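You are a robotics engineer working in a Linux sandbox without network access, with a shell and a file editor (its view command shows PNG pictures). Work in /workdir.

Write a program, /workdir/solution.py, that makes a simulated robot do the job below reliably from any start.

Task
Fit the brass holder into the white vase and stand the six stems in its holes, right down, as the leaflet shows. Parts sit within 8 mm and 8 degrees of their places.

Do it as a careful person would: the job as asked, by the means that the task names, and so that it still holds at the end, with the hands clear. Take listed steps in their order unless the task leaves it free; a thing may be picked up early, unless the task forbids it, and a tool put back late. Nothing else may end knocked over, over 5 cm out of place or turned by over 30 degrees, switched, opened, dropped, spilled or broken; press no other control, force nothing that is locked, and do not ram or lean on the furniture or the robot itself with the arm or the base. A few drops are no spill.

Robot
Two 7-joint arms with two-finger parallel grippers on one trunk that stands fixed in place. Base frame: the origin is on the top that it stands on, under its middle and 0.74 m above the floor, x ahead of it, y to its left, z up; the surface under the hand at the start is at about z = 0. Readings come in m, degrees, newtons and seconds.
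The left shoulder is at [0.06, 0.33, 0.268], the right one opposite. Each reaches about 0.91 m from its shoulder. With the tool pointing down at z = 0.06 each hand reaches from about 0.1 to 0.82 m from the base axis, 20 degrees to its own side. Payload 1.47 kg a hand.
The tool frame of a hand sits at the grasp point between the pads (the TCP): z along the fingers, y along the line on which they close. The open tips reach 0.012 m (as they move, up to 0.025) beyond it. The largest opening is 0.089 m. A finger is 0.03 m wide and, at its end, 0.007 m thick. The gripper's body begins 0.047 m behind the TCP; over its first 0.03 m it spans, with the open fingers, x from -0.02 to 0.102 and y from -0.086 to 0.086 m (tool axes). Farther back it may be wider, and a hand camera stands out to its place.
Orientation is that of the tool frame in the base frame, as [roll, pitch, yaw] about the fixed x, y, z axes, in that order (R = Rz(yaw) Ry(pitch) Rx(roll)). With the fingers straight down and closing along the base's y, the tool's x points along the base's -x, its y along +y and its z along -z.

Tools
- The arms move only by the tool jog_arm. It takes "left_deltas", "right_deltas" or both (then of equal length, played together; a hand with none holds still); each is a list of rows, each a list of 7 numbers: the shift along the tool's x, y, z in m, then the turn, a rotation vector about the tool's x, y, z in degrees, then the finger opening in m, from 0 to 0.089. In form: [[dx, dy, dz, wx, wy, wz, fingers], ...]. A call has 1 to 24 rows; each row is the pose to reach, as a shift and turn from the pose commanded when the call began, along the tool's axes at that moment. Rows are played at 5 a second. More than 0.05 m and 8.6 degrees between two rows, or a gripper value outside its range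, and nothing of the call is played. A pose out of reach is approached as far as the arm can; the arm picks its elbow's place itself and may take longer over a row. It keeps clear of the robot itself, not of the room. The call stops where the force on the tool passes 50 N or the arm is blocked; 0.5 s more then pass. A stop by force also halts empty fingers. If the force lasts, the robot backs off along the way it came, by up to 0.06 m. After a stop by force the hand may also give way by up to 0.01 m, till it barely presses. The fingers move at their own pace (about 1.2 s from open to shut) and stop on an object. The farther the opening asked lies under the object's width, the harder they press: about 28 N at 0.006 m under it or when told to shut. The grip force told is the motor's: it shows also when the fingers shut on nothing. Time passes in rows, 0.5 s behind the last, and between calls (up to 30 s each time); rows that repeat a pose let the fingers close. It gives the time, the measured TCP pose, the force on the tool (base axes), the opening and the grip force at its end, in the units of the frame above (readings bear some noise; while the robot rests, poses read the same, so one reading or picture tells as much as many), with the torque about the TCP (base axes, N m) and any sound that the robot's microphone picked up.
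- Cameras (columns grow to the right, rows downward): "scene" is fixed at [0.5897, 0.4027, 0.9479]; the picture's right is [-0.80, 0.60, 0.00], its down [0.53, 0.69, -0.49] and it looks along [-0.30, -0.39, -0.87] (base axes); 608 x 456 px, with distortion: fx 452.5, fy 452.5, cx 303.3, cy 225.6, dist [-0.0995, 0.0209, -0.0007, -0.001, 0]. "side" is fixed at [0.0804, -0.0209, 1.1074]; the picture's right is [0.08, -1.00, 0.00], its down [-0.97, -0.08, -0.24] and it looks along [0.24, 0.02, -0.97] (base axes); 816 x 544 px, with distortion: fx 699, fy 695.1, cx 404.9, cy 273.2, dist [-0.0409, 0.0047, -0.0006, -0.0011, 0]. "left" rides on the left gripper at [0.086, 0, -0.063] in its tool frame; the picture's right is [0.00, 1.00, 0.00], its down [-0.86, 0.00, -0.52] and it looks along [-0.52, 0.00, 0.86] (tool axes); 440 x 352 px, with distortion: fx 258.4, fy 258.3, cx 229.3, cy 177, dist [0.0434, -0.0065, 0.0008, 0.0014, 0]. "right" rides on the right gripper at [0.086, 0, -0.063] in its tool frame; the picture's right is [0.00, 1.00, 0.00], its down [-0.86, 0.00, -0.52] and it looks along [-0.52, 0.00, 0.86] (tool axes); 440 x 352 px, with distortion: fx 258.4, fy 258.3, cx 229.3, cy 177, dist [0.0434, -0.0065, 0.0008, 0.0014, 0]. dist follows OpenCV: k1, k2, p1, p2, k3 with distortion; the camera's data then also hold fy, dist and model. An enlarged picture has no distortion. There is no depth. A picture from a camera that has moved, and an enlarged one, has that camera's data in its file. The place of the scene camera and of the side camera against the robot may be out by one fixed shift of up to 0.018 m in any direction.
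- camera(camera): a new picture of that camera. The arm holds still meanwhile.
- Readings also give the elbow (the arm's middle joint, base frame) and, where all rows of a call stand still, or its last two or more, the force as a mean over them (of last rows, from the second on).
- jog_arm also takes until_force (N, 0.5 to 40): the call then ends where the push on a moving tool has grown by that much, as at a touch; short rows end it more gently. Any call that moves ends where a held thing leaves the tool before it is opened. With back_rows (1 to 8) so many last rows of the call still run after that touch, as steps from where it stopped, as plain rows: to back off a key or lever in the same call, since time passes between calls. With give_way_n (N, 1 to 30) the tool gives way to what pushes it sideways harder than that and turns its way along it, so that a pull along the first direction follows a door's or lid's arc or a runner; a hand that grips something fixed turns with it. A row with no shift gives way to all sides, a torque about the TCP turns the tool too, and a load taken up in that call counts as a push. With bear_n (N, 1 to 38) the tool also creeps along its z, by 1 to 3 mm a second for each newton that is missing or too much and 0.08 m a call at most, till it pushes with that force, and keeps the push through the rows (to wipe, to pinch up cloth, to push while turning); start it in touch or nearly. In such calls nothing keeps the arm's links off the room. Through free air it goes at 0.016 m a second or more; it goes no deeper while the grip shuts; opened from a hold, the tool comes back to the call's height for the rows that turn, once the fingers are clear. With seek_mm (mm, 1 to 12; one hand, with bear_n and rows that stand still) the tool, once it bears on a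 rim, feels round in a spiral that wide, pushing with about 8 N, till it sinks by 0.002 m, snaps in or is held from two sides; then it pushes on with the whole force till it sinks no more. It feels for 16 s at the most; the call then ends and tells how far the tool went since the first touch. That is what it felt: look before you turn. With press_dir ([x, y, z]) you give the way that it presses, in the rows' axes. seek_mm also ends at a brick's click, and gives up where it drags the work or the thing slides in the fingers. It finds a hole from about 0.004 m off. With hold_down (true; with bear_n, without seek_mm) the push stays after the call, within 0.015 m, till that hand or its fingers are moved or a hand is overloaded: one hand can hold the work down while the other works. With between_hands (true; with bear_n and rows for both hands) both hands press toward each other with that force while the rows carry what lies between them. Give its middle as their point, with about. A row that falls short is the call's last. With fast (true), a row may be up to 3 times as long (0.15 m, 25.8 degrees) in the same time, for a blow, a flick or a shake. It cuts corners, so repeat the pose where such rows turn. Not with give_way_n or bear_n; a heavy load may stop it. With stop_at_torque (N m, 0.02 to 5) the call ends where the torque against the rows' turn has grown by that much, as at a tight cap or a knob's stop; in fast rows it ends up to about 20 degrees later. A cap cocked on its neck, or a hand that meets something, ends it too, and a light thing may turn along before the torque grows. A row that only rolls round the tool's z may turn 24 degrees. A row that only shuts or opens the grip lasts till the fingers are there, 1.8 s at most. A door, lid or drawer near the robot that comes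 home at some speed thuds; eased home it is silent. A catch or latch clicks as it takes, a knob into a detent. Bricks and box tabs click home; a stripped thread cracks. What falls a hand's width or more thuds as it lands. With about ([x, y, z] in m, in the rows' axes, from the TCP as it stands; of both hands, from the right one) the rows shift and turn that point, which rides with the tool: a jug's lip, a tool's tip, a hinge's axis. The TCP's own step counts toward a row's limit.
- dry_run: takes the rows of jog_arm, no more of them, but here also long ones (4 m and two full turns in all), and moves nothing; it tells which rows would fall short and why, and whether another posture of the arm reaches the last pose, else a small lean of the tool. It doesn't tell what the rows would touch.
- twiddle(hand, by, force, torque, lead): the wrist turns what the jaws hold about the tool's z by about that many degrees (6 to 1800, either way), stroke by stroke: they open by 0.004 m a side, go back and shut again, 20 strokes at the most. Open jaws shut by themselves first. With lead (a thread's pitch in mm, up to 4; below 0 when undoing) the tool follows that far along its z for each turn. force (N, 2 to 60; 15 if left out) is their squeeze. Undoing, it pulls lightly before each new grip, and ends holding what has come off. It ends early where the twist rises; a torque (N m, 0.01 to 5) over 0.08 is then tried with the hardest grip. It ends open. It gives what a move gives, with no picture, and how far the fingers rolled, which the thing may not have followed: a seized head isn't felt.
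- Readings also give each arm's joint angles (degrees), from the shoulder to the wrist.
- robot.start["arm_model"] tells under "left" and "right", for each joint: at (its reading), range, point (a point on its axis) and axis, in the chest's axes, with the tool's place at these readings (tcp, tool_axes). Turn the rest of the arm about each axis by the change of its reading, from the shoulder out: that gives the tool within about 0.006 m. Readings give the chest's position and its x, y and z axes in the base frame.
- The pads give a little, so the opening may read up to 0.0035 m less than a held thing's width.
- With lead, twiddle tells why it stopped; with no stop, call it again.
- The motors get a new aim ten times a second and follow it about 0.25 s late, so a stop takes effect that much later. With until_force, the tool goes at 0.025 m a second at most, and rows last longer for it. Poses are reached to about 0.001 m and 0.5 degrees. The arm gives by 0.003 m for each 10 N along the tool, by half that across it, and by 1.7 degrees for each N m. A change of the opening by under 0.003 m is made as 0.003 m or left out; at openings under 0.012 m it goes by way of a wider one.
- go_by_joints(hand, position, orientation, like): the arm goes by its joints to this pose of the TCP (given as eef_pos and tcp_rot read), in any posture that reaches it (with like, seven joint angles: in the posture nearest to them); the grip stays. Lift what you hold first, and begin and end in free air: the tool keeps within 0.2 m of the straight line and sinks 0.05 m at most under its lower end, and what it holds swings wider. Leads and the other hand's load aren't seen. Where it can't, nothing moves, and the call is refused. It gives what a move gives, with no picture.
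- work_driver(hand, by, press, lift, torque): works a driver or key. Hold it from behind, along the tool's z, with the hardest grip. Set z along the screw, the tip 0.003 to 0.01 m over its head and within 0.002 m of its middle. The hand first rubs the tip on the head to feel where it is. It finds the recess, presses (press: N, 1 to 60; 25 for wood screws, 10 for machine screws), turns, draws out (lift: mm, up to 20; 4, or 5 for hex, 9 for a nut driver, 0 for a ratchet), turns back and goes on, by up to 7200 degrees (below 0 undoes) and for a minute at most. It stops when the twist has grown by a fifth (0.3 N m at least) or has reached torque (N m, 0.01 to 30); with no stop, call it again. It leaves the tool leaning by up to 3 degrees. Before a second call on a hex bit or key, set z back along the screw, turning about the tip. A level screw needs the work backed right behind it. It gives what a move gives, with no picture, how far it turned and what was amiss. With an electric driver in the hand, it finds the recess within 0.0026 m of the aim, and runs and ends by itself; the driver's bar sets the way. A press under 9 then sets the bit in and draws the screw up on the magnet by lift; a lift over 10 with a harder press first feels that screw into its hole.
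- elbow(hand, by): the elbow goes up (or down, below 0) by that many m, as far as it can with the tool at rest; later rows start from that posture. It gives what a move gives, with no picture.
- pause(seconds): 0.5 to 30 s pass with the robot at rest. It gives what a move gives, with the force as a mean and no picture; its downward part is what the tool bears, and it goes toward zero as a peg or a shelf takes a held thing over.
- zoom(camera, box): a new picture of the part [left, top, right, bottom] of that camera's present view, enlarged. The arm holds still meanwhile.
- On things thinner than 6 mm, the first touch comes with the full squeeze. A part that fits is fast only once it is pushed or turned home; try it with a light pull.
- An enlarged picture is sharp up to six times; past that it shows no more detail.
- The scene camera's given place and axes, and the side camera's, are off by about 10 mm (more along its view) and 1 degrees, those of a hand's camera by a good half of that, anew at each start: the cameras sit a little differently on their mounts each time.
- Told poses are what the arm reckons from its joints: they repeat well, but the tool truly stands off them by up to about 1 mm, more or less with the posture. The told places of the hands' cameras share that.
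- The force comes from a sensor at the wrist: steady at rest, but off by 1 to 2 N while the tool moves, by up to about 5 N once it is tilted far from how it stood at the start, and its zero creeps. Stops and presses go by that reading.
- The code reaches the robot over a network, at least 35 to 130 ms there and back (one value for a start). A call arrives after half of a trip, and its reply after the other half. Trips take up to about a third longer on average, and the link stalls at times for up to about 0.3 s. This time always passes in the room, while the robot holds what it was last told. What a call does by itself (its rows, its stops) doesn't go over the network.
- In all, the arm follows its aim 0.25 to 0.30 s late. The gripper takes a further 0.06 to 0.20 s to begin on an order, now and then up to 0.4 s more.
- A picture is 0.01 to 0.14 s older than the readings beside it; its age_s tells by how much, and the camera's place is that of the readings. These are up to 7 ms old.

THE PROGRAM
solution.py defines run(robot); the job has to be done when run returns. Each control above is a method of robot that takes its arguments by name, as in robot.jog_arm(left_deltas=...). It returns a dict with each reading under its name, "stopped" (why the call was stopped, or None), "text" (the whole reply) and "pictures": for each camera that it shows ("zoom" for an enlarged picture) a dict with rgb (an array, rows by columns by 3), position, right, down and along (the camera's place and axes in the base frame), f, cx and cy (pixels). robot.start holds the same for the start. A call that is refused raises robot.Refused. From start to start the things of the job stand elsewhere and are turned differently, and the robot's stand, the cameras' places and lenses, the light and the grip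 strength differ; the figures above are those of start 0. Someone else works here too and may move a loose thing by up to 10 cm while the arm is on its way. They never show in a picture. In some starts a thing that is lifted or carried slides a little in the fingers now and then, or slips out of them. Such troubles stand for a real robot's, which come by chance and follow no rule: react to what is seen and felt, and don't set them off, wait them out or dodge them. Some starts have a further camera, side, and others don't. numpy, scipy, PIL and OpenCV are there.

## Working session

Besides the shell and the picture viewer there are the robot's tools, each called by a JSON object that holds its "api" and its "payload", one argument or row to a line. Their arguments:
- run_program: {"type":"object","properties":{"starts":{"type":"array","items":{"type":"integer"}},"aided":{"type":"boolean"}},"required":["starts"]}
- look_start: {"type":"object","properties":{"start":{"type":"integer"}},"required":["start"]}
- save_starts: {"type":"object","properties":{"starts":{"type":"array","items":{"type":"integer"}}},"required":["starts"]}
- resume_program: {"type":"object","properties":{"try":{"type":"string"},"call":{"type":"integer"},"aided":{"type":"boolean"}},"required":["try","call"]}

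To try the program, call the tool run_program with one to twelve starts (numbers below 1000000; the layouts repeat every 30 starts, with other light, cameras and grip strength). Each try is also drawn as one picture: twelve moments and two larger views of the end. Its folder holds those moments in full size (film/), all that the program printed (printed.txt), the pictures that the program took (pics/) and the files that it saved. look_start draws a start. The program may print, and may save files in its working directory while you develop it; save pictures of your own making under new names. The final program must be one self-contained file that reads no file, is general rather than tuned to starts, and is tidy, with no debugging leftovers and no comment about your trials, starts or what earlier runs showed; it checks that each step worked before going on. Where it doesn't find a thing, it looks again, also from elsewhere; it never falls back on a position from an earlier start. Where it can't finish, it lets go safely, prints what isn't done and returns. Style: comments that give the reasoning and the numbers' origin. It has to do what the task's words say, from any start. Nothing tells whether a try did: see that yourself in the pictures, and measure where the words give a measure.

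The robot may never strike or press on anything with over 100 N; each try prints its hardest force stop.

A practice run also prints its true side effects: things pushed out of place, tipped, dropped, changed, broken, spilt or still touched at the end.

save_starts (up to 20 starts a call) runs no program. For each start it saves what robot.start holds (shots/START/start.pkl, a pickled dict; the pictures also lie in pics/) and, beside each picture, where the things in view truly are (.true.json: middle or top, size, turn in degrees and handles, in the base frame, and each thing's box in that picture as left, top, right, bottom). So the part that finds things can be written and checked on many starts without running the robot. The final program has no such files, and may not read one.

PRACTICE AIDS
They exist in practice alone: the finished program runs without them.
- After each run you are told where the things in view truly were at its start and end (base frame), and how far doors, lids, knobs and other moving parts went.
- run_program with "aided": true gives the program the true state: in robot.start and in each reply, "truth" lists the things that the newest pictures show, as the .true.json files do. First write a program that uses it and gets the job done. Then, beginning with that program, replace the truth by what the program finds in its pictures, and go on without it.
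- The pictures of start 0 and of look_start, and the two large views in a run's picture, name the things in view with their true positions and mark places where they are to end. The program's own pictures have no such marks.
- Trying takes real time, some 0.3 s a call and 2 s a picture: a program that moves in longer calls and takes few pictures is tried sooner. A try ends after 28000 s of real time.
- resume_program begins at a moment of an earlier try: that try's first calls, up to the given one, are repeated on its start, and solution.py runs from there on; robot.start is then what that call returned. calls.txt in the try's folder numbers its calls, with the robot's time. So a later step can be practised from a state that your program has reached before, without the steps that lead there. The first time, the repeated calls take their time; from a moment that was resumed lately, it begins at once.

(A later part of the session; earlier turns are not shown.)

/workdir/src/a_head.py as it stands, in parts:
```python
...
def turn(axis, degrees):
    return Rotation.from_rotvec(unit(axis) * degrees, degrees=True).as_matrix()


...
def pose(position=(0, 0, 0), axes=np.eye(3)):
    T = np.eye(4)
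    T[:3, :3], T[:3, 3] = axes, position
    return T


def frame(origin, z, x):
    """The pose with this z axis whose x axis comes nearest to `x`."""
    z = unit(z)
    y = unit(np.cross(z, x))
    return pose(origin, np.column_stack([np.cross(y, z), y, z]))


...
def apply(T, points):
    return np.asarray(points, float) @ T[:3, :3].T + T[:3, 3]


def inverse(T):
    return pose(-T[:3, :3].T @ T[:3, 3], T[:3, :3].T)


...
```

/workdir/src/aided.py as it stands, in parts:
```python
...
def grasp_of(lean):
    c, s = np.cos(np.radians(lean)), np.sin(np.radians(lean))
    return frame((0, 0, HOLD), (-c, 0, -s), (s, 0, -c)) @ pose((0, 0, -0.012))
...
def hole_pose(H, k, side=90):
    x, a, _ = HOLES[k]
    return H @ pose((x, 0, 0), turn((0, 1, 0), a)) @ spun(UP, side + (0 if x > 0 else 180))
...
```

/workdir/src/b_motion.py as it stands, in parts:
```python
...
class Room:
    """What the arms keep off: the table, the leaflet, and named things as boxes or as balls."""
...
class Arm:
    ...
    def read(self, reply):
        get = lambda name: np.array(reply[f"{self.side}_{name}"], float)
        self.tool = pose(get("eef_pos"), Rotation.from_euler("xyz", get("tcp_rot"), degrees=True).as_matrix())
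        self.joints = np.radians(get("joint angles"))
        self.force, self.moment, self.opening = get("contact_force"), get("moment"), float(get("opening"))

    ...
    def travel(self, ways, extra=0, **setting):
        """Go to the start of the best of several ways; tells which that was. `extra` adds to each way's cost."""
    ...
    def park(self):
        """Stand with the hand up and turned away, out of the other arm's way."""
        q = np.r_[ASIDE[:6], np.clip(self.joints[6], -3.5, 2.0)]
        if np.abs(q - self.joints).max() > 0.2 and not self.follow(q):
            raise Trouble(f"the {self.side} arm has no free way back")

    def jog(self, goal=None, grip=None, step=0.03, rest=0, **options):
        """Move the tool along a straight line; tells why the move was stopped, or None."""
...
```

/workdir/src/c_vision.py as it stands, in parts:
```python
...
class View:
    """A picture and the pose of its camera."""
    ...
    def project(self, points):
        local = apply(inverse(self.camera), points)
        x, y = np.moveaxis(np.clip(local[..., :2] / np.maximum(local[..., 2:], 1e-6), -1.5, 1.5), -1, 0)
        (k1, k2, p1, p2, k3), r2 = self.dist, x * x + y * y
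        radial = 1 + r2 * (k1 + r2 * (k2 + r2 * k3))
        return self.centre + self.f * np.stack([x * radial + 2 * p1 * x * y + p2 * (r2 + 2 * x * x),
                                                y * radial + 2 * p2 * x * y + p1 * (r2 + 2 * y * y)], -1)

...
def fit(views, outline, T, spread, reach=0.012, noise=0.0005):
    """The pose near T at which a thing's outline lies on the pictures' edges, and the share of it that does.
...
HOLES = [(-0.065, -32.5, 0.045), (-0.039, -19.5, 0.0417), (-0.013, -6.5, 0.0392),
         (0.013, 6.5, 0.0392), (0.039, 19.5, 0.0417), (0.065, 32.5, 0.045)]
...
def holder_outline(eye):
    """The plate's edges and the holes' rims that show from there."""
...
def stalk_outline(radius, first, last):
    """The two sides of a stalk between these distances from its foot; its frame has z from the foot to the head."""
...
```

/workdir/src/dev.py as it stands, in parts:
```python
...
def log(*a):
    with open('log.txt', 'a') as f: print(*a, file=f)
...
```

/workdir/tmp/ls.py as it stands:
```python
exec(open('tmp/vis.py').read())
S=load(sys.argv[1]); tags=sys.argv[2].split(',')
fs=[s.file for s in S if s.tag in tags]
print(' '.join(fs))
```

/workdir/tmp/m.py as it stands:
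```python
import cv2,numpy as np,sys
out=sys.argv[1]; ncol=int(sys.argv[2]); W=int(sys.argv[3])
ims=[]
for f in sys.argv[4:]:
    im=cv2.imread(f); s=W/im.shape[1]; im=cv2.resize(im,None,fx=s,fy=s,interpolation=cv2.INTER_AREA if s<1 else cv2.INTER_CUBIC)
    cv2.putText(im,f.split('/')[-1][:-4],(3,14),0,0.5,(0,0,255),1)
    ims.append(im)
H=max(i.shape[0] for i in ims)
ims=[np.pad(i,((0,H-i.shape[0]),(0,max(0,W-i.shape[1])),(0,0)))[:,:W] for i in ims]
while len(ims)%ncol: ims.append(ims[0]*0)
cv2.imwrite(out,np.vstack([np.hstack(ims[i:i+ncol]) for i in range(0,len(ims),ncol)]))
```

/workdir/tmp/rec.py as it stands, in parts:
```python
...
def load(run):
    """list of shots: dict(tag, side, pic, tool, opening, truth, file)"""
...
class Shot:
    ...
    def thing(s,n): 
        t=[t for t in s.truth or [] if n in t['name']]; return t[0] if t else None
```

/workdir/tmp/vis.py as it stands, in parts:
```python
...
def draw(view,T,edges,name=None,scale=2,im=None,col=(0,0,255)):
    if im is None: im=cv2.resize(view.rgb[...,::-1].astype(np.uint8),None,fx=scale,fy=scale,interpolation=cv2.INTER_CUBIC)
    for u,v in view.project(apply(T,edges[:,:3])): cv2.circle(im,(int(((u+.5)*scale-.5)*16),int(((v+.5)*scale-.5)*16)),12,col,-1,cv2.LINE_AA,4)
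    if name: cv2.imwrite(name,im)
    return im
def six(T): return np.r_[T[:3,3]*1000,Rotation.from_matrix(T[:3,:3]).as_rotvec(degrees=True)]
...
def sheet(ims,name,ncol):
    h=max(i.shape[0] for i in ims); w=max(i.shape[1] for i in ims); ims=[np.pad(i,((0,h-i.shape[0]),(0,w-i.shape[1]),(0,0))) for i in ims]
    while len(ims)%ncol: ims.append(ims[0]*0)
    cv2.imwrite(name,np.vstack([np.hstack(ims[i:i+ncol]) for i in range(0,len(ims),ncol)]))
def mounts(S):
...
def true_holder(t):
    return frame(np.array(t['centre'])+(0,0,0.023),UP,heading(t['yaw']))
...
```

```bash
cd /workdir; cat > tmp/dist.sh <<'E'
for r in "$@"; do echo $r; grep -E "MOVED|DROPPED|JAMMED|TROUBLE|REFUSED|SEAT|VFIT" $r/log.txt | cut -c1-120 | head -8 | tr '\n' ';'; grep -E "^HELD (lifted|pre)" $r/log.txt | awk '{printf "%s; ", $0}' | cut -c1-330; echo; grep INHAND $r/log.txt | python3 -c "
import sys,re
for l in sys.stdin:
    v=[float(x) for x in re.search(r'\[(.*?)\]',l).group(1).split()]
    if max(map(abs,v))>2.5: print('   ',l.strip()[:100])
" | head -5; grep CHANGED $r/log.txt | grep -v "stem holder" | cut -c1-200; done
E
bash tmp/dist.sh runs/011_*; grep -A14 "^VFIT" runs/011_start76/log.txt | cut -c1-420
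```

```text
runs/011_start70
VFIT 1.0 [-0.5 -0.4 84.6];SEAT [ 0.08767714  0.39106444 -1.11020597];right REFUSED [ 45. -36.   3. 132.  12.  82. -96.] [ 84.   1.  -7. 136. -30. 101.  13.] it found no way there; nothing m;HELD lifted 0.98 [-0.6  0.1 -2.7] [ 0.4 -0.2 -0. ] 0.0519; HELD pre 0.97 [-0.6  0.1 -2.7] [ 0.4 -0.1 -0. ] 0.0519; 

runs/011_start71
VFIT 1.0 [-1.4 -1.5 84.6];SEAT [ 0.0726682   0.0831479  -0.06175381];left REFUSED [ 42. -17. -26. 137.  74.  -6. -71.] [ 42. -17.  30. 146. 159. -36. -17.] it found no way there; nothing mo;left REFUSED [ 42. -17. -26. 137.  74.  -6. -71.] [ 42. -17.   2. 141. 117. -21. -44.] it found no way there; nothing mo;HELD lifted 0.99 [-0.6  0.1 -0.5] [ 0. -0. -0.] 0.0521; HELD pre 0.99 [-0.5  0.2 -0.5] [-0.  -0.1 -0. ] 0.0521; 

runs/011_start72
VFIT 0.9821428571428571 [ 1.3  0.1 84.3];SEAT [ 0.92934454 -0.05983377 -1.45569973];HELD lifted 0.97 [ 1.2 -0.1 -0.5] [-0.1 -0.7 -0.1] 0.0519; HELD pre 0.98 [ 1.2 -0.2 -0.5] [ 0.1 -0.6 -0. ] 0.0519; 

runs/011_start73
VFIT 1.0 [ 0.5  0.6 84.7];SEAT [ 0.82367019  0.09901099 -0.87764282];HELD lifted 0.97 [-0.3  0.2 -0.9] [-1. -0. -0.] 0.052; HELD pre 0.97 [-0.   0.2 -0.8] [-1.1 -0.  -0. ] 0.052; 

runs/011_start74
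VFIT 0.8883928571428571 [ 0.4  0.  85.2];SEAT [ 0.95160166  0.7312716  -0.5672536 ];right REFUSED [ 81.  46. -99. 139.  25.  93. 141.] [ 42.  12. -53. 116.  44. 110.  71.] it found no way there; nothing m;HELD lifted 0.97 [ 0.7 -0.1 -0.9] [ 0.  -0.1 -0.1] 0.052; HELD pre 0.94 [ 0.8 -0.1 -1. ] [ 0.1 -0.2 -0.1] 0.052; 

runs/011_start75
VFIT 0.84375 [-0.4 -1.2 84.8];SEAT [0.42620846 0.09768704 2.23508083];HELD lifted 0.97 [ 0.9  0.2 -0.1] [-0.2 -0.  -0.1] 0.0521; HELD pre 0.96 [ 0.8  0.1 -2.9] [ 0.1  0.2 -0.2] 0.0521; 

runs/011_start76
VFIT 1.0 [-0.3  1.2 84.9];SEAT [-1.90555484 -0.28934877 19.19017818];JAMMED;STEM MOVED {'name': 'short eucalyptus sprig', 'centre': [0.331, -0.411, 0.036], 'size': [0.037, 0.037, 0.204], 'yaw': -8;HELD lifted 0.95 [-0.   0.1 -0.4] [-0.1  0.  -0.1] 0.052; HELD pre 0.98 [-0.3  0.2 -5.7] [-0.   0.1 -0.1] 0.052; 

    INHAND pre long [-16.5   0.2  -0.5] tilt 18 6.3 op 0.0044
    INHAND in long [-21.3   0.5  -1. ] tilt 23 6.5 op 0.0044
    INHAND pre long [-8.9  0.  -0.3] tilt 9 6.4 op 0.0044
    INHAND in long [-8.6 -0.3 -0.9] tilt 9 6.5 op 0.0044
    INHAND lifted short [-11.7   0.6   1.2] tilt 111 89.8 op 0.0044
runs/011_start77
VFIT 1.0 [ 0.6 -0.9 84.8];SEAT [ 0.53275917  0.18491794 -1.38401885];HELD lifted 0.26 [4.4 0.7 2.7] [0.8 1.5 0.5] 0.0483; HELD lifted 0.92 [-0.6  0.2 -1.2] [-0.7  0.2  0.1] 0.052; HELD pre 0.92 [-0.7  0.2 -1.2] [-1.   0.3  0.2] 0.052; 

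runs/011_start78
VFIT 1.0 [ 1.  -0.3 84.4];SEAT [ 0.37478856  0.71908116 -1.03329573];HELD lifted 1.0 [-0.3  0.2 -0.1] [-0.4 -0.1 -0.1] 0.052; HELD pre 0.98 [-0.3  0.1 -0.1] [-0.7 -0.1 -0. ] 0.052; 

runs/011_start79
VFIT 0.9196428571428571 [-0.4 -0.4 84.9];SEAT [-1.64417857  0.40591695 19.60359536];JAMMED;STEM MOVED {'name': 'long eucalyptus sprig', 'centre': [0.363, -0.357, 0.036], 'size': [0.037, 0.037, 0.269], 'yaw': -99;HELD lifted 0.98 [-0.  -0.2 -1.2] [-0.1 -0.1 -0.1] 0.0519; HELD pre 0.97 [ 0.1 -0.2 -1.2] [-0.  -0.2 -0.1] 0.0519; 

    INHAND pre long [-7.1 -0.5 -0.8] tilt 10 6.5 op 0.0044
    INHAND in long [-7.6  0.  -0.3] tilt 10 6.6 op 0.0044
runs/011_start80
VFIT 1.0 [ 0.7  0.7 84.7];SEAT [ 0.14429562  0.12799841 -1.02718968];right REFUSED [-86. -48.  83. 137.  30.  97. 143.] [-72. -34.  50. 149.  72.  94.  52.] it found no way there; nothing m;HELD lifted 0.21 [ 0.9  1.3 -9.7] [ 1.6 -1.9 -0.9] 0.0196; HELD lifted 0.96 [-0.8  0.2 -0.5] [-0.9 -0.2 -0.1] 0.052; HELD pre 0.96 [-0.8  0.3 -0.6] [-1.  -0.1 -0.1] 0.052; 

runs/011_start81
VFIT 0.9955357142857143 [-0.6  0.9 84.9];SEAT [-1.24041709 -1.51593752 18.85872874];JAMMED;STEM MOVED {'name': 'long eucalyptus sprig', 'centre': [0.342, -0.305, 0.036], 'size': [0.037, 0.037, 0.269], 'yaw': -83;HELD lifted 0.97 [ 0.7 -0.2 -1.2] [ 0.1 -0.1 -0.1] 0.0521; HELD pre 0.95 [ 0.9 -0.2 -1.3] [ 0.2 -0.1 -0.1] 0.0521; 

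    INHAND pre long [-22.2   0.1  -3.5] tilt 25 6.8 op 0.0043
    INHAND in long [-26.1   0.3  -5. ] tilt 29 6.6 op 0.0043
VFIT 1.0 [-0.3  1.2 84.9]
right jog t 31.4 [ 0.3612 -0.0966  0.1748] err [-0.5 -0.7 -0.7] f [-0.2  0.3 -1.2] m [-0.04 -0.03 -0.01] op 0.052 None
right jog t 32.5 [ 0.3617 -0.0957  0.1526] err [-0.   0.2  0.1] f [-0.1 -0.1 -1.3] m [ 0.03 -0.01  0.  ] op 0.052 None
CHANGED holder_pre {'name': 'brass stem holder', 'centre': [0.362, -0.096, 0.114], 'size': [0.166, 0.052, 0.046], 'yaw': -1.0, 'tilt': 0, 'foot_top_z': [0.091, 0.137]}
holder pre {'name': 'brass stem holder', 'centre': [0.362, -0.096, 0.114], 'size': [0.166, 0.052, 0.046], 'yaw': -1.0, 'tilt': 0, 'foot_top_z': [0.091, 0.137]} {'name': 'white vase', 'centre': [0.362, -0.097, 0.043], 'size': [0.168, 0.056, 0.085], 'yaw': -2.0, 'tilt': 0, 'foot_top_z': [0.0, 0.085]}
HELD pre 0.98 [-0.3  0.2 -5.7] [-0.   0.1 -0.1] 0.052
right jog t 34.7 [ 0.3598 -0.0962  0.1347] err [-1.9 -0.3 25.2] f [-3.8  0.   1.9] m [-0.04 -0.1  -0.05] op 0.052 stopped in row 7 (right hand): the force on the tool changed by as much as was asked; the commanded pose now lies on the row's line, as far along as the tool got
SEAT [-1.90555484 -0.28934877 19.19017818]
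JAMMED
right jog t 35.5 [ 0.3603 -0.096   0.1355] err [ 0.5  0.2 -1.2] f [-4.6 -0.7  0.1] m [-0.03  0.08 -0.05] op 0.052 None
right jog t 48.1 [ 0.3622 -0.0974  0.1305] err [ 2.4 -1.2 -6.2] f [-0.8 -0.7  1. ] m [ 0.04 -0.06 -0.03] op 0.052 stopped in row 5 (right hand): it sank and bears again, or is held from two sides; the commanded pose is now the measured one
right jog t 49.4 [ 0.3622 -0.0974  0.1305] err [0. 0. 0.] f [ 0.  -0.1  0.1] m [ 0.03 -0.01  0.  ] op 0.0756 None
right jog t 50.8 [ 0.362  -0.0971  0.2307] err [-0.2  0.3  0.2] f [-0.2 -0.1 -0.1] m [ 0.03 -0.02  0.  ] op 0.0756 None
CHANGED holder_seated {'name': 'brass stem holder', 'centre': [0.365, -0.098, 0.093], 'size': [0.166, 0.052, 0.046], 'yaw': 1.0, 'tilt': 12, 'foot_top_z': [0.054, 0.133]}
holder seated {'name': 'brass stem holder', 'centre': [0.365, -0.098, 0.093], 'size': [0.166, 0.052, 0.046], 'yaw': 1.0, 'tilt': 12, 'foot_top_z': [0.054, 0.133]} {'name': 'white vase', 'centre': [0.362, -0.098, 0.043], 'size': [0.168, 0.056, 0.085], 'yaw': 0.0, 'tilt': 0, 'foot_top_z': [0.0, 0.085]}
```

```bash
cd /workdir; grep -A7 "^HFIT" runs/011_start77/log.txt | head -9| cut -c1-260; echo; grep -A7 "^HFIT" runs/011_start80/log.txt | head -9 | cut -c1-260; echo; grep -E "DEPTH|INHAND (in|pre)" runs/011_start78/log.txt | tail -9 | cut -c1-200; tail -32 runs/011_start78/log.txt | head -20 | cut -c1-230
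```

```text
HFIT 0.8088578088578089 [[ 0.9999  0.0041 -0.0097  0.0003]
 [-0.0043  0.9998 -0.0205  0.0003]
 [ 0.0096  0.0205  0.9997 -0.0001]]
right jog t 17.0 [ 0.3374 -0.5078  0.1159] err [ 0.3  0.2 -0. ] f [-0.4  0.2  0. ] m [-0.03 -0.07  0.  ] op 0.072 None
right jog t 18.2 [ 0.3371 -0.5064  0.066 ] err [0.  0.4 0.1] f [-0.1  0.1 -0.1] m [-0.01 -0.02  0.  ] op 0.072 None
right jog t 20.2 [ 0.3372 -0.5066  0.0663] err [0.1 0.2 0.4] f [-0.2  0.1  0.1] m [-0.01 -0.01 -0.02] op 0.052 None
right jog t 21.9 [ 0.3366 -0.5067  0.1869] err [-0.5  0.1  1. ] f [-0.2  0.3 -0.8] m [-0.05 -0.04 -0.01] op 0.0483 None
holder lifted {'name': 'brass stem holder', 'centre': [0.337, -0.507, 0.032], 'size': [0.166, 0.052, 0.046], 'yaw': 28.0, 'tilt': 0, 'foot_top_z': [0.009, 0.055]}
--

HFIT 0.8414918414918415 [[ 1.      0.0037 -0.005   0.0002]
 [-0.0038  0.9997 -0.0225  0.0005]
 [ 0.0049  0.0225  0.9997 -0.0008]]
right jog t 17.4 [ 0.3972 -0.4998  0.1156] err [-0.   0.   0.4] f [-0.2  0.  -0.2] m [ 0.01 -0.04  0.  ] op 0.072 None
right jog t 18.7 [ 0.3975 -0.4988  0.0648] err [ 0.4 -0.1 -0.4] f [-0.2  0.  -0.4] m [ 0.01 -0.02  0.  ] op 0.072 None
right jog t 20.6 [ 0.3975 -0.4989  0.065 ] err [ 0.4 -0.2 -0.2] f [-0.1 -0.3  0.2] m [0.05 0.03 0.04] op 0.052 None
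right jog t 22.3 [ 0.3968 -0.4988  0.1794] err [-0.3 -0.1 -5.8] f [-0.2 -0.2 -0.2] m [ 0.04 -0.02  0.  ] op 0.0196 stopped in row 5 (right hand): the held thing left the tool; the commanded pose is now the measured one
holder lifted {'name': 'brass stem holder', 'centre': [0.396, -0.499, 0.032], 'size': [0.166, 0.052, 0.046], 'yaw': 18.0, 'tilt': 0, 'foot_top_z': [0.009, 0.055]}
--

INHAND pre flower [-0.6 -0.3  0.4] tilt 20 19.7 op 0.0044 
DEPTH flower 4 [-0.0006  0.0001 -0.0415]
INHAND in flower [-0.2 -0.3  0.6] tilt 19 19.6 op 0.0044 
INHAND pre short [0.2 0.2 0.3] tilt 33 32.7 op 0.0044 
DEPTH short 0 [-0.0006 -0.0003 -0.0459]
INHAND in short [0.2 0.5 0.4] tilt 32 32.2 op 0.0044 
INHAND pre short [-0.1  0.2  0.8] tilt 32 32.4 op 0.0044 
DEPTH short 5 [ 0.0005  0.0001 -0.0005]
INHAND in short [ 0.3 -0.3  0.5] tilt 33 32.4 op 0.0044 
right swing t 176.3 [  56.  -30.   15.  115.   -1.   96. -126.] dq [ 0. -0. -0.  0. -0.  0.  0.] None
right swing t 178.1 [  73.  -49.  -35.  120.  -26.  107. -139.] dq [-2.  1.  1.  0.  1. -1. -1.] None
right swing t 179.8 [  89.  -68.  -85.  126.  -52.  118. -153.] dq [-0.  1. -1.  0.  1. -1. -1.] None
right jog t 181.1 [ 0.3109 -0.404   0.1249] err [ 0.1  0.1 -0.3] f [0.  0.3 0.3] m [-0.03 -0.03  0.03] op 0.0299 None
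right jog t 182.6 [ 0.311  -0.4041  0.0454] err [ 0.2 -0.   0.2] f [0.3 0.4 0.1] m [-0.04  0.02  0.03] op 0.0299 None
right jog t 184.0 [ 0.3109 -0.4039  0.0454] err [0.1 0.2 0.2] f [-0.2  0.8  0. ] m [-0.04  0.    0.1 ] op 0.0044 None
right jog t 185.5 [ 0.3102 -0.4041  0.1355] err [-0.6 -0.   0.3] f [-0.3  0.6  0.2] m [-0.06 -0.06  0.05] op 0.0044 None
INHAND lifted short [-0.3  0.1  0.6] tilt 90 90.0 op 0.0044 
right travel choice 0 cost 4.44 of 72
right swing t 187.6 [  51.  -39.  -27.  107.   -8.   87. -153.] dq [-0. -0.  0. -0.  0.  0.  0.] None
right swing t 190.2 [ 68. -49. -57. 119.  -8.  88. -61.] dq [-1.  1.  0.  0.  1. -0. -2.] None
right swing t 192.7 [ 84. -59. -86. 130.  -7.  88.  31.] dq [-0.  3. -0. -0.  2. -0. -2.] None
INHAND look short [0.4 0.9 0.9] tilt 32 32.3 op 0.0044 
SIDE 90
right jog t 194.1 [ 0.296  -0.2406  0.1849] err [-0.8 -0.3  0.1] f [0.1 0.7 0.1] m [-0.06 -0.01  0.07] op 0.0044 None
INHAND pre short [-0.1  0.2  0.8] tilt 32 32.4 op 0.0044 
right jog t 195.5 [ 0.2987 -0.2372  0.1794] err [-11.2 -25.1  43.5] f [0.4 0.5 0.9] m [ 0.06 -0.03  0.03] op 0.0044 stopped in row 4 (right hand): the force on the tool changed by as much as was asked; the commanded pose now lies 
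DEPTH short 5 [ 0.0005  0.0001 -0.0005]
INHAND in short [ 0.3 -0.3  0.5] tilt 33 32.4 op 0.0044 
right jog t 196.8 [ 0.2987 -0.2372  0.1794] err [0. 0. 0.] f [0.1 0.3 0.2] m [-0.06 -0.02  0.03] op 0.02 None
```

View /workdir/runs/011_start78/film.png

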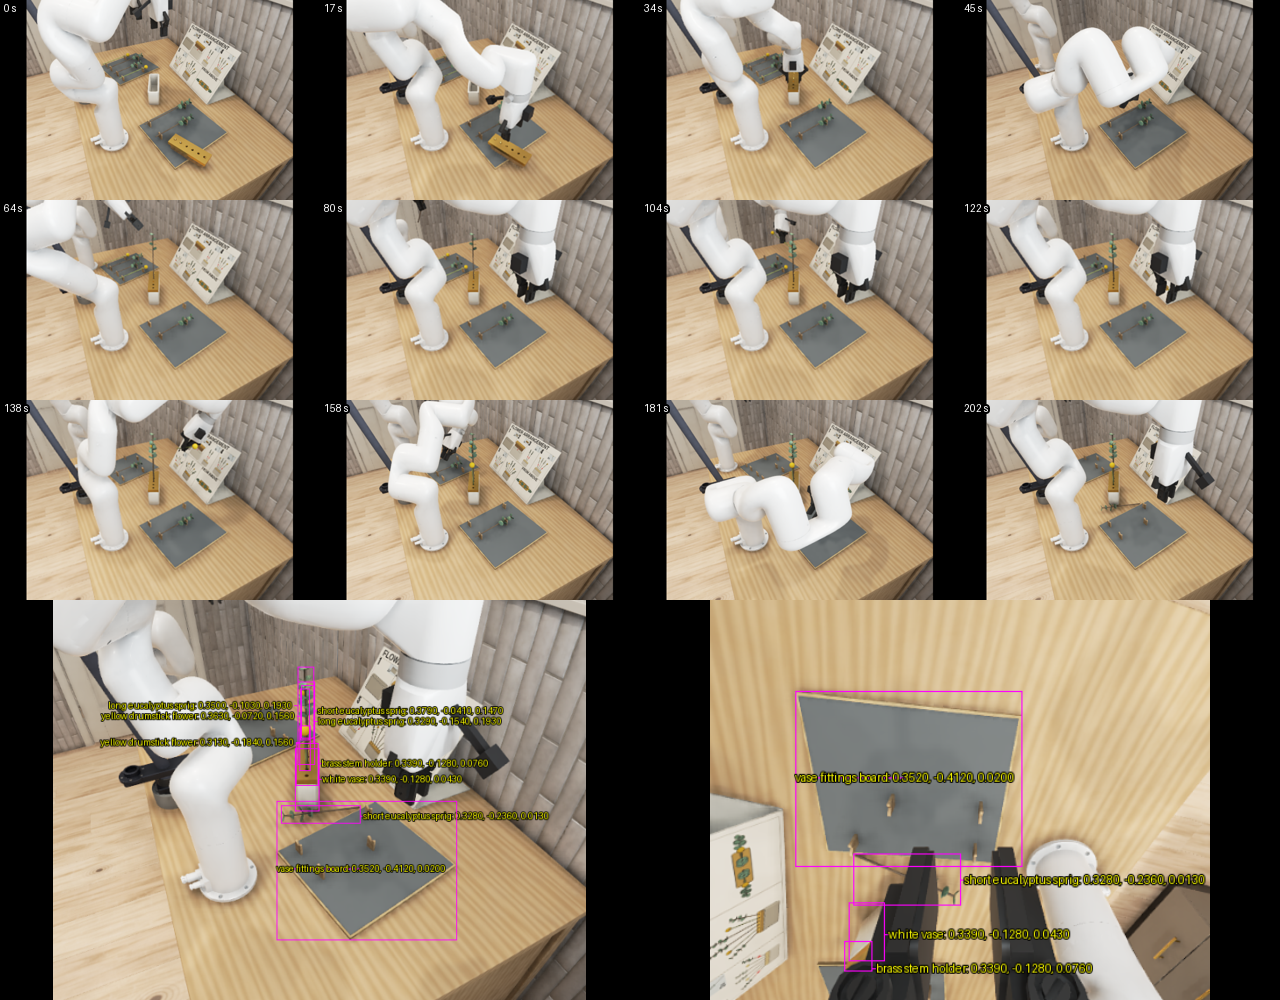

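```bash
cd /workdir; export OMP_NUM_THREADS=1 OPENBLAS_NUM_THREADS=1; F=$(python tmp/ls.py 011_start78 hole_look,hole_pre,hole_in,hole_zoom,six_look,six_pre | tr ' ' '\n' | tail -6); python tmp/m.py tmp/m1.png 3 520 $F
```

```text
(no output)
```

View /workdir/tmp/m1.png

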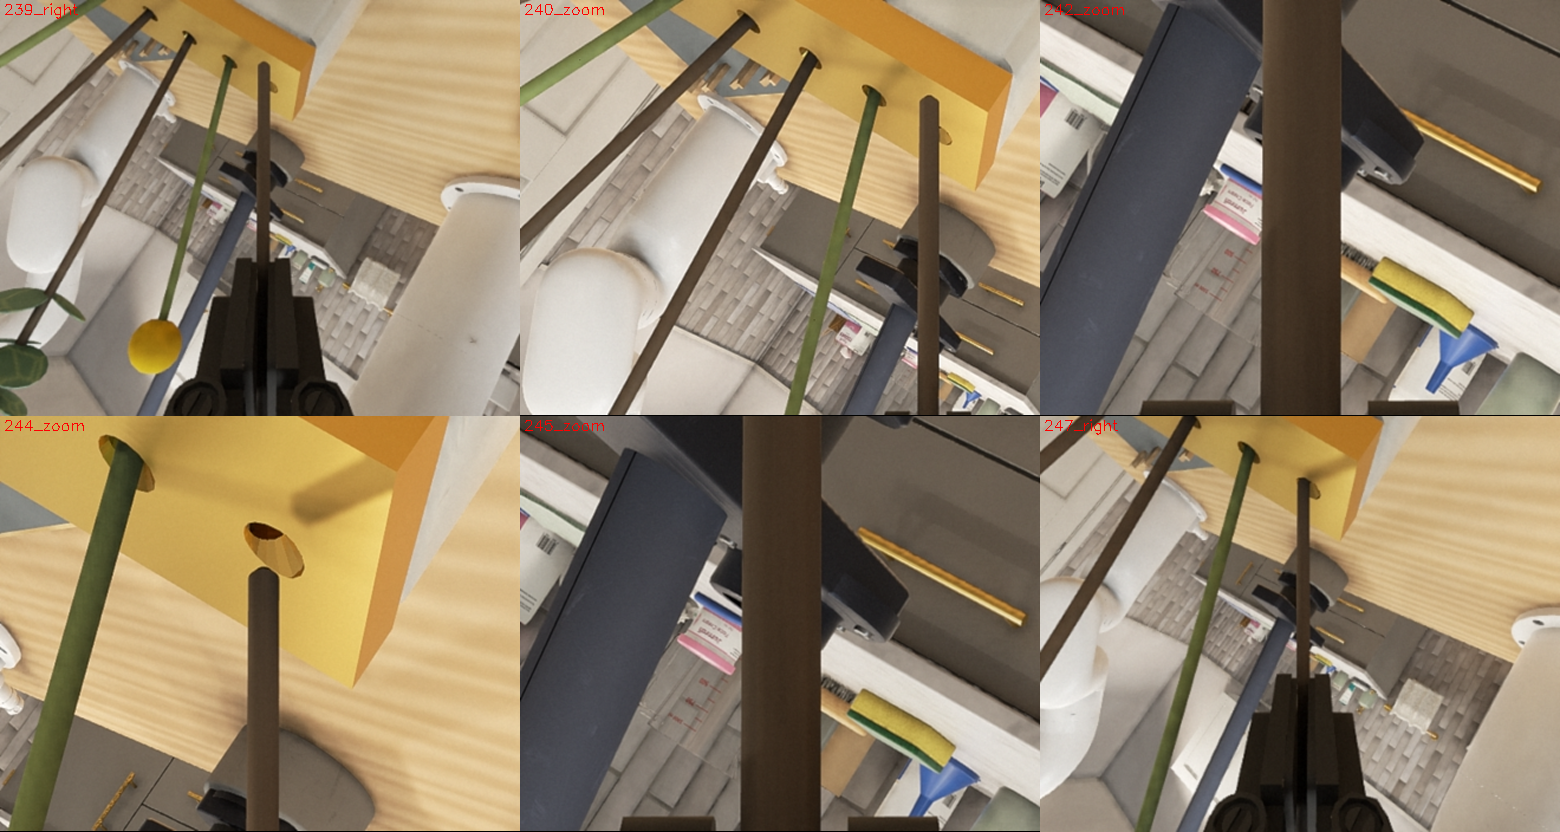

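```bash
cd /workdir; export OMP_NUM_THREADS=1 OPENBLAS_NUM_THREADS=1; cat > tmp/t4.py <<'E'
exec(open('tmp/vis.py').read())
exec(open('src/b_motion.py').read()); exec(open('src/aided.py').read().split('def view_from')[0])
VERB=False
S=load(sys.argv[1]); M=mounts(S); ims=[]
G=grasp_of(40)
for s in S:
    if s.tag in ('hole_zoom','hole_pre','hole_in'):
        v=View(s.pic,s.tool@M[s.side]); t=s.thing('holder') or t; H0=true_holder(t)
        H,q=fit([v],holder_outline,H0,[0.002,0.002,0.001,0.003,0.003,0.02],0.005)
        foot=(s.tool@inverse(G))[:3,3]; k=np.argmin([np.linalg.norm(hole_pose(H,k)[:3,3]-foot) for k in range(6)])
        x,a,_=HOLES[k]; F=H@pose((x,0,0),turn((0,1,0),a))
        print(s.tag,k,round(q,2),six(inverse(H0)@H),'foot in hole',apply(inverse(F),foot)*1000 if s.tag!='hole_zoom' else '')
        if s.tag!='hole_zoom' and s.n>S[-1].n-20:
            im=draw(v,H,holder_outline(apply(inverse(H),v.eye)),scale=4); draw(v,s.tool@inverse(G),stalk_outline(0.0022,0,0.02)(apply(G@inverse(s.tool),v.eye)),scale=4,im=im,col=(255,0,0))
            u,w=(v.project(foot)*4).astype(int); im=np.pad(im,((300,300),(300,300),(0,0)))[w:w+600,u:u+600]; ims.append(im)
sheet(ims,'tmp/m1.png',2)
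E
python tmp/t4.py 011_start78
```

```text
hole_zoom 3 0.94 [-0.32 -0.15 -0.24  0.01  0.04 -0.55] foot in hole 
hole_pre 3 0.97 [-0.08  0.11  0.04  0.02 -0.01 -0.41] foot in hole [0.22 0.06 5.8 ]
hole_in 3 0.98 [-0.36 -0.38 -0.38  0.06  0.03 -0.5 ] foot in hole [  0.63   0.22 -39.  ]
hole_zoom 2 0.94 [-0.4  -0.15 -0.14  0.03  0.04 -0.24] foot in hole 
hole_pre 2 0.97 [-0.34  0.03  0.04  0.02 -0.01 -0.13] foot in hole [ 1.05 -0.56  5.49]
hole_in 2 0.94 [-0.53 -0.16 -0.47  0.08  0.04 -0.19] foot in hole [  0.03  -0.06 -38.59]
hole_zoom 5 0.94 [-0.78 -0.03  0.39 -0.05  0.03 -0.26] foot in hole 
hole_pre 4 0.86 [-0.87  0.1   0.13 -0.01 -0.03 -0.27] foot in hole [ 0.52 -0.04  6.09]
hole_in 4 0.97 [-0.41  0.15 -0.03  0.01  0.   -0.23] foot in hole [  1.21   0.18 -40.8 ]
hole_zoom 1 0.95 [ 0.22  0.17  0.12 -0.01 -0.03 -0.33] foot in hole 
hole_pre 1 0.96 [ 0.19  0.23 -0.1   0.   -0.02 -0.48] foot in hole [0.92 0.37 5.3 ]
hole_in 2 0.95 [ 0.38  0.12 -0.17 -0.02  0.03 -0.46] foot in hole [-16.78   0.28 -37.25]
hole_zoom 5 0.87 [-0.23 -0.82 -0.1  -0.01  0.03 -0.58] foot in hole 
hole_pre 5 0.94 [-0.03 -1.02 -0.29 -0.01  0.01 -0.58] foot in hole [-0.67  1.07  5.61]
hole_in 4 0.97 [ 0.16 -0.41 -0.16 -0.01  0.04 -0.46] foot in hole [ 15.57  -0.35 -35.56]
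hole_zoom 0 0.9 [ 0.28 -0.03 -0.24  0.05 -0.04 -0.4 ] foot in hole 
hole_pre 0 0.96 [ 0.49  0.37 -0.41  0.03 -0.02 -0.4 ] foot in hole [ 0.31 -0.72  6.32]
hole_in 0 0.94 [-0.1   0.42 -0.34  0.02 -0.04 -0.35] foot in hole [ 0.36 -1.34 -0.23]
```

View /workdir/tmp/m1.png

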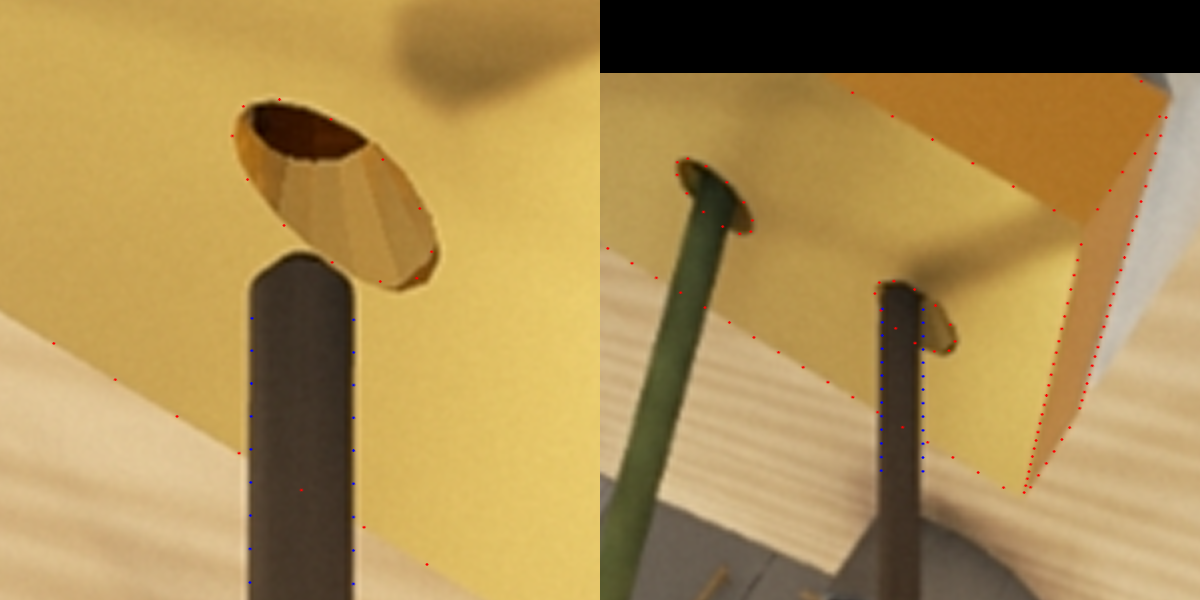

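```bash
cd /workdir; cat > tmp/exp.py <<'E'
def run(robot):
    room = Room(); L = Arm(robot, 'left', room); R = Arm(robot, 'right', room); L.other = R; R.other = L
    L.park()
    g = frame((0.3, -0.2, 0.3), (0.5, 0.3, -0.6), (0, 0, -1))
    R.travel([[g, g @ pose((0.06, 0, 0.07))]])
    d = np.array([0.643, 0, 0.766]); foot = (0.0566, 0, 0.0794)
    def err(goal): return ((apply(inverse(goal) @ R.tool, foot) - foot) * 1000).round(1)
    print('steps 4mm')
    for i in range(1, 8):
        goal = g @ pose(d * 0.004 * i); R.jog(goal, rest=1); print(err(goal), end=' ')
    print('\nrest')
    for i in range(3):
        R.jog(goal, rest=1); print(err(goal), end=' ')
    print('\ncorrect')
    for j in range(4):
        goal = goal @ pose(d * 0.006); aim = goal
        for i in range(4):
            R.jog(aim, rest=1); e = err(goal); print(e, end=' '); aim = aim @ pose(-e / 1000)
        print()
    print('guarded 2mm')
    for i in range(1, 8):
        goal = goal @ pose(-d * 0.002); R.jog(goal, step=0.004, until_force=7); print(err(goal), end=' ')
    print('\nback and forth')
    for i in range(6):
        g2 = goal @ pose(-d * 0.01 * (i % 2)); R.jog(g2, rest=1); print(err(g2), end=' ')
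E
cat src/a_head.py src/b_motion.py src/c_vision.py src/dev.py tmp/exp.py > solution.py
```

```text
(no output)
```

{"api": "run_program", "payload": {
  "starts": [3],
  "aided": true
}}

```text
start 3: the program crashed; ended at 3 s after 1 calls; force stops 0; side effects: none; picture: runs/012_start3/film.png
truly, at the start (base frame, m): white vase middle [0.375, -0.073, 0.043], turned -41.0 degrees; brass stem holder middle [0.346, -0.469, 0.032], turned 151.0 degrees; yellow drumstick flower middle [0.281, 0.344, 0.036], turned -85.0 degrees; long eucalyptus sprig middle [0.319, 0.282, 0.036], turned -85.0 degrees; short eucalyptus sprig middle [0.293, 0.199, 0.036], turned -85.0 degrees; yellow drumstick flower middle [0.299, 0.134, 0.036], turned -85.0 degrees; long eucalyptus sprig middle [0.345, -0.292, 0.036], turned -100.0 degrees; short eucalyptus sprig middle [0.298, -0.37, 0.036], turned -100.0 degrees; vase leaflet middle [0.634, -0.105, 0.133], turned -94.0 degrees; vase parts board middle [0.322, 0.247, 0.02], turned -85.0 degrees; vase fittings board middle [0.328, -0.391, 0.02], turned -100.0 degrees
truly, at the end (base frame, m): white vase middle [0.375, -0.073, 0.043], turned -41.0 degrees; brass stem holder middle [0.346, -0.469, 0.032], turned 151.0 degrees; yellow drumstick flower middle [0.281, 0.344, 0.036], turned -85.0 degrees; long eucalyptus sprig middle [0.319, 0.282, 0.036], turned -85.0 degrees; short eucalyptus sprig middle [0.293, 0.199, 0.036], turned -85.0 degrees; yellow drumstick flower middle [0.299, 0.134, 0.036], turned -85.0 degrees; long eucalyptus sprig middle [0.345, -0.292, 0.036], turned -100.0 degrees; short eucalyptus sprig middle [0.298, -0.37, 0.036], turned -100.0 degrees; vase leaflet middle [0.634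, -0.105, 0.133], turned -94.0 degrees; vase fittings board middle [0.328, -0.391, 0.02], turned -100.0 degrees
Traceback (most recent call last):
  File "solution.py", line 597, in run
    R.travel([[g, g @ pose((0.06, 0, 0.07))]])
    ~~~~~~~~^^^^^^^^^^^^^^^^^^^^^^^^^^^^^^^^^^
  File "solution.py", line 357, in travel
    raise Trouble(f"the {self.side} arm has no free way")
<run_path>.Trouble: the right arm has no free way
```

```bash
cd /workdir; sed -i 's/g = frame((0.3, -0.2, 0.3), (0.5, 0.3, -0.6), (0, 0, -1))/g = frame((0.36, -0.2, 0.3), (0.0, 0.6, -0.7), (0, 0, -1))/' tmp/exp.py; cat src/a_head.py src/b_motion.py src/c_vision.py src/dev.py tmp/exp.py > solution.py
```

```text
(no output)
```

{"api": "run_program", "payload": {
  "starts": [3],
  "aided": true
}}

```text
start 3: the program ran to its end; ended at 44 s after 42 calls; force stops 0; side effects: none; picture: runs/013_start3/film.png
truly, at the start (base frame, m): white vase middle [0.375, -0.073, 0.043], turned -41.0 degrees; brass stem holder middle [0.346, -0.469, 0.032], turned 151.0 degrees; yellow drumstick flower middle [0.281, 0.344, 0.036], turned -85.0 degrees; long eucalyptus sprig middle [0.319, 0.282, 0.036], turned -85.0 degrees; short eucalyptus sprig middle [0.293, 0.199, 0.036], turned -85.0 degrees; yellow drumstick flower middle [0.299, 0.134, 0.036], turned -85.0 degrees; long eucalyptus sprig middle [0.345, -0.292, 0.036], turned -100.0 degrees; short eucalyptus sprig middle [0.298, -0.37, 0.036], turned -100.0 degrees; vase leaflet middle [0.634, -0.105, 0.133], turned -94.0 degrees; vase parts board middle [0.322, 0.247, 0.02], turned -85.0 degrees; vase fittings board middle [0.328, -0.391, 0.02], turned -100.0 degrees
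truly, at the end (base frame, m): white vase middle [0.375, -0.073, 0.043], turned -41.0 degrees; brass stem holder middle [0.346, -0.469, 0.032], turned 151.0 degrees; yellow drumstick flower middle [0.281, 0.344, 0.036], turned -85.0 degrees; long eucalyptus sprig middle [0.319, 0.282, 0.036], turned -85.0 degrees; short eucalyptus sprig middle [0.293, 0.199, 0.036], turned -85.0 degrees; yellow drumstick flower middle [0.299, 0.134, 0.036], turned -85.0 degrees; long eucalyptus sprig middle [0.345, -0.292, 0.036], turned -100.0 degrees; short eucalyptus sprig middle [0.298, -0.37, 0.036], turned -100.0 degrees; vase fittings board middle [0.328, -0.391, 0.02], turned -100.0 degrees; vase leaflet middle [0.634, -0.105, 0.133], turned -94.0 degrees
steps 4mm
[ 0.4 -0.2 -0.2] [-0.1  0.4  0.6] [-0.   0.3  0.7] [ 0.2 -0.   0.4] [-0.  -0.2  0.1] [ 0.1 -0.   0.5] [ 0.5 -0.2  0.5] 
rest
[ 0.4 -0.2  0.5] [ 0.4 -0.2  0.5] [ 0.4 -0.2  0.5] 
correct
[ 0.4 -0.5  0.3] [-0.3  0.3  0.1] [-0.2  0.2  0. ] [ 0.5 -0.1 -0.4] 
[0.3 0.2 0.3] [0.4 0.1 0.2] [-0.2 -0.  -0.6] [ 0.2 -0.9  0.6] 
[ 0.2  0.2 -0.5] [ 0.9 -0.6  0.8] [-1.   1.   0.2] [ 0.2 -0.2 -0.5] 
[-0.1  0.1  0.1] [ 0. -0. -0.] [ 0. -0. -0.] [ 0. -0. -0.] 
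guarded 2mm
[0.2 0.1 0.2] [ 0.6 -0.1  0. ] [ 0.3 -0.1 -0. ] [0.4 0.1 0.4] [ 0.5 -0.1  0.1] [ 0.3 -0.2  0.3] [ 0.3 -0.1  0.2] 
back and forth
[ 0.5 -0.1  0.1] [ 0.7 -0.2  0.7] [0.2 0.2 0.5] [0.5 0.1 1.1] [0.2 0.3 0.6] [ 0.2 -0.1  0.2]
```

```bash
cd /workdir; export OMP_NUM_THREADS=1 OPENBLAS_NUM_THREADS=1; grep -h "^stems" runs/01[01]*/{log,printed}.txt 2>/dev/null | sort | uniq -c; F=$(for r in 011_start72 011_start77; do python tmp/ls.py $r stem_side,stem_over,stem_around,stem_gripped | tr ' ' '\n' | sed -n '1,4p;9,12p'; done); python tmp/m.py tmp/m1.png 4 390 $F
```

```text
     18 stems 6
```

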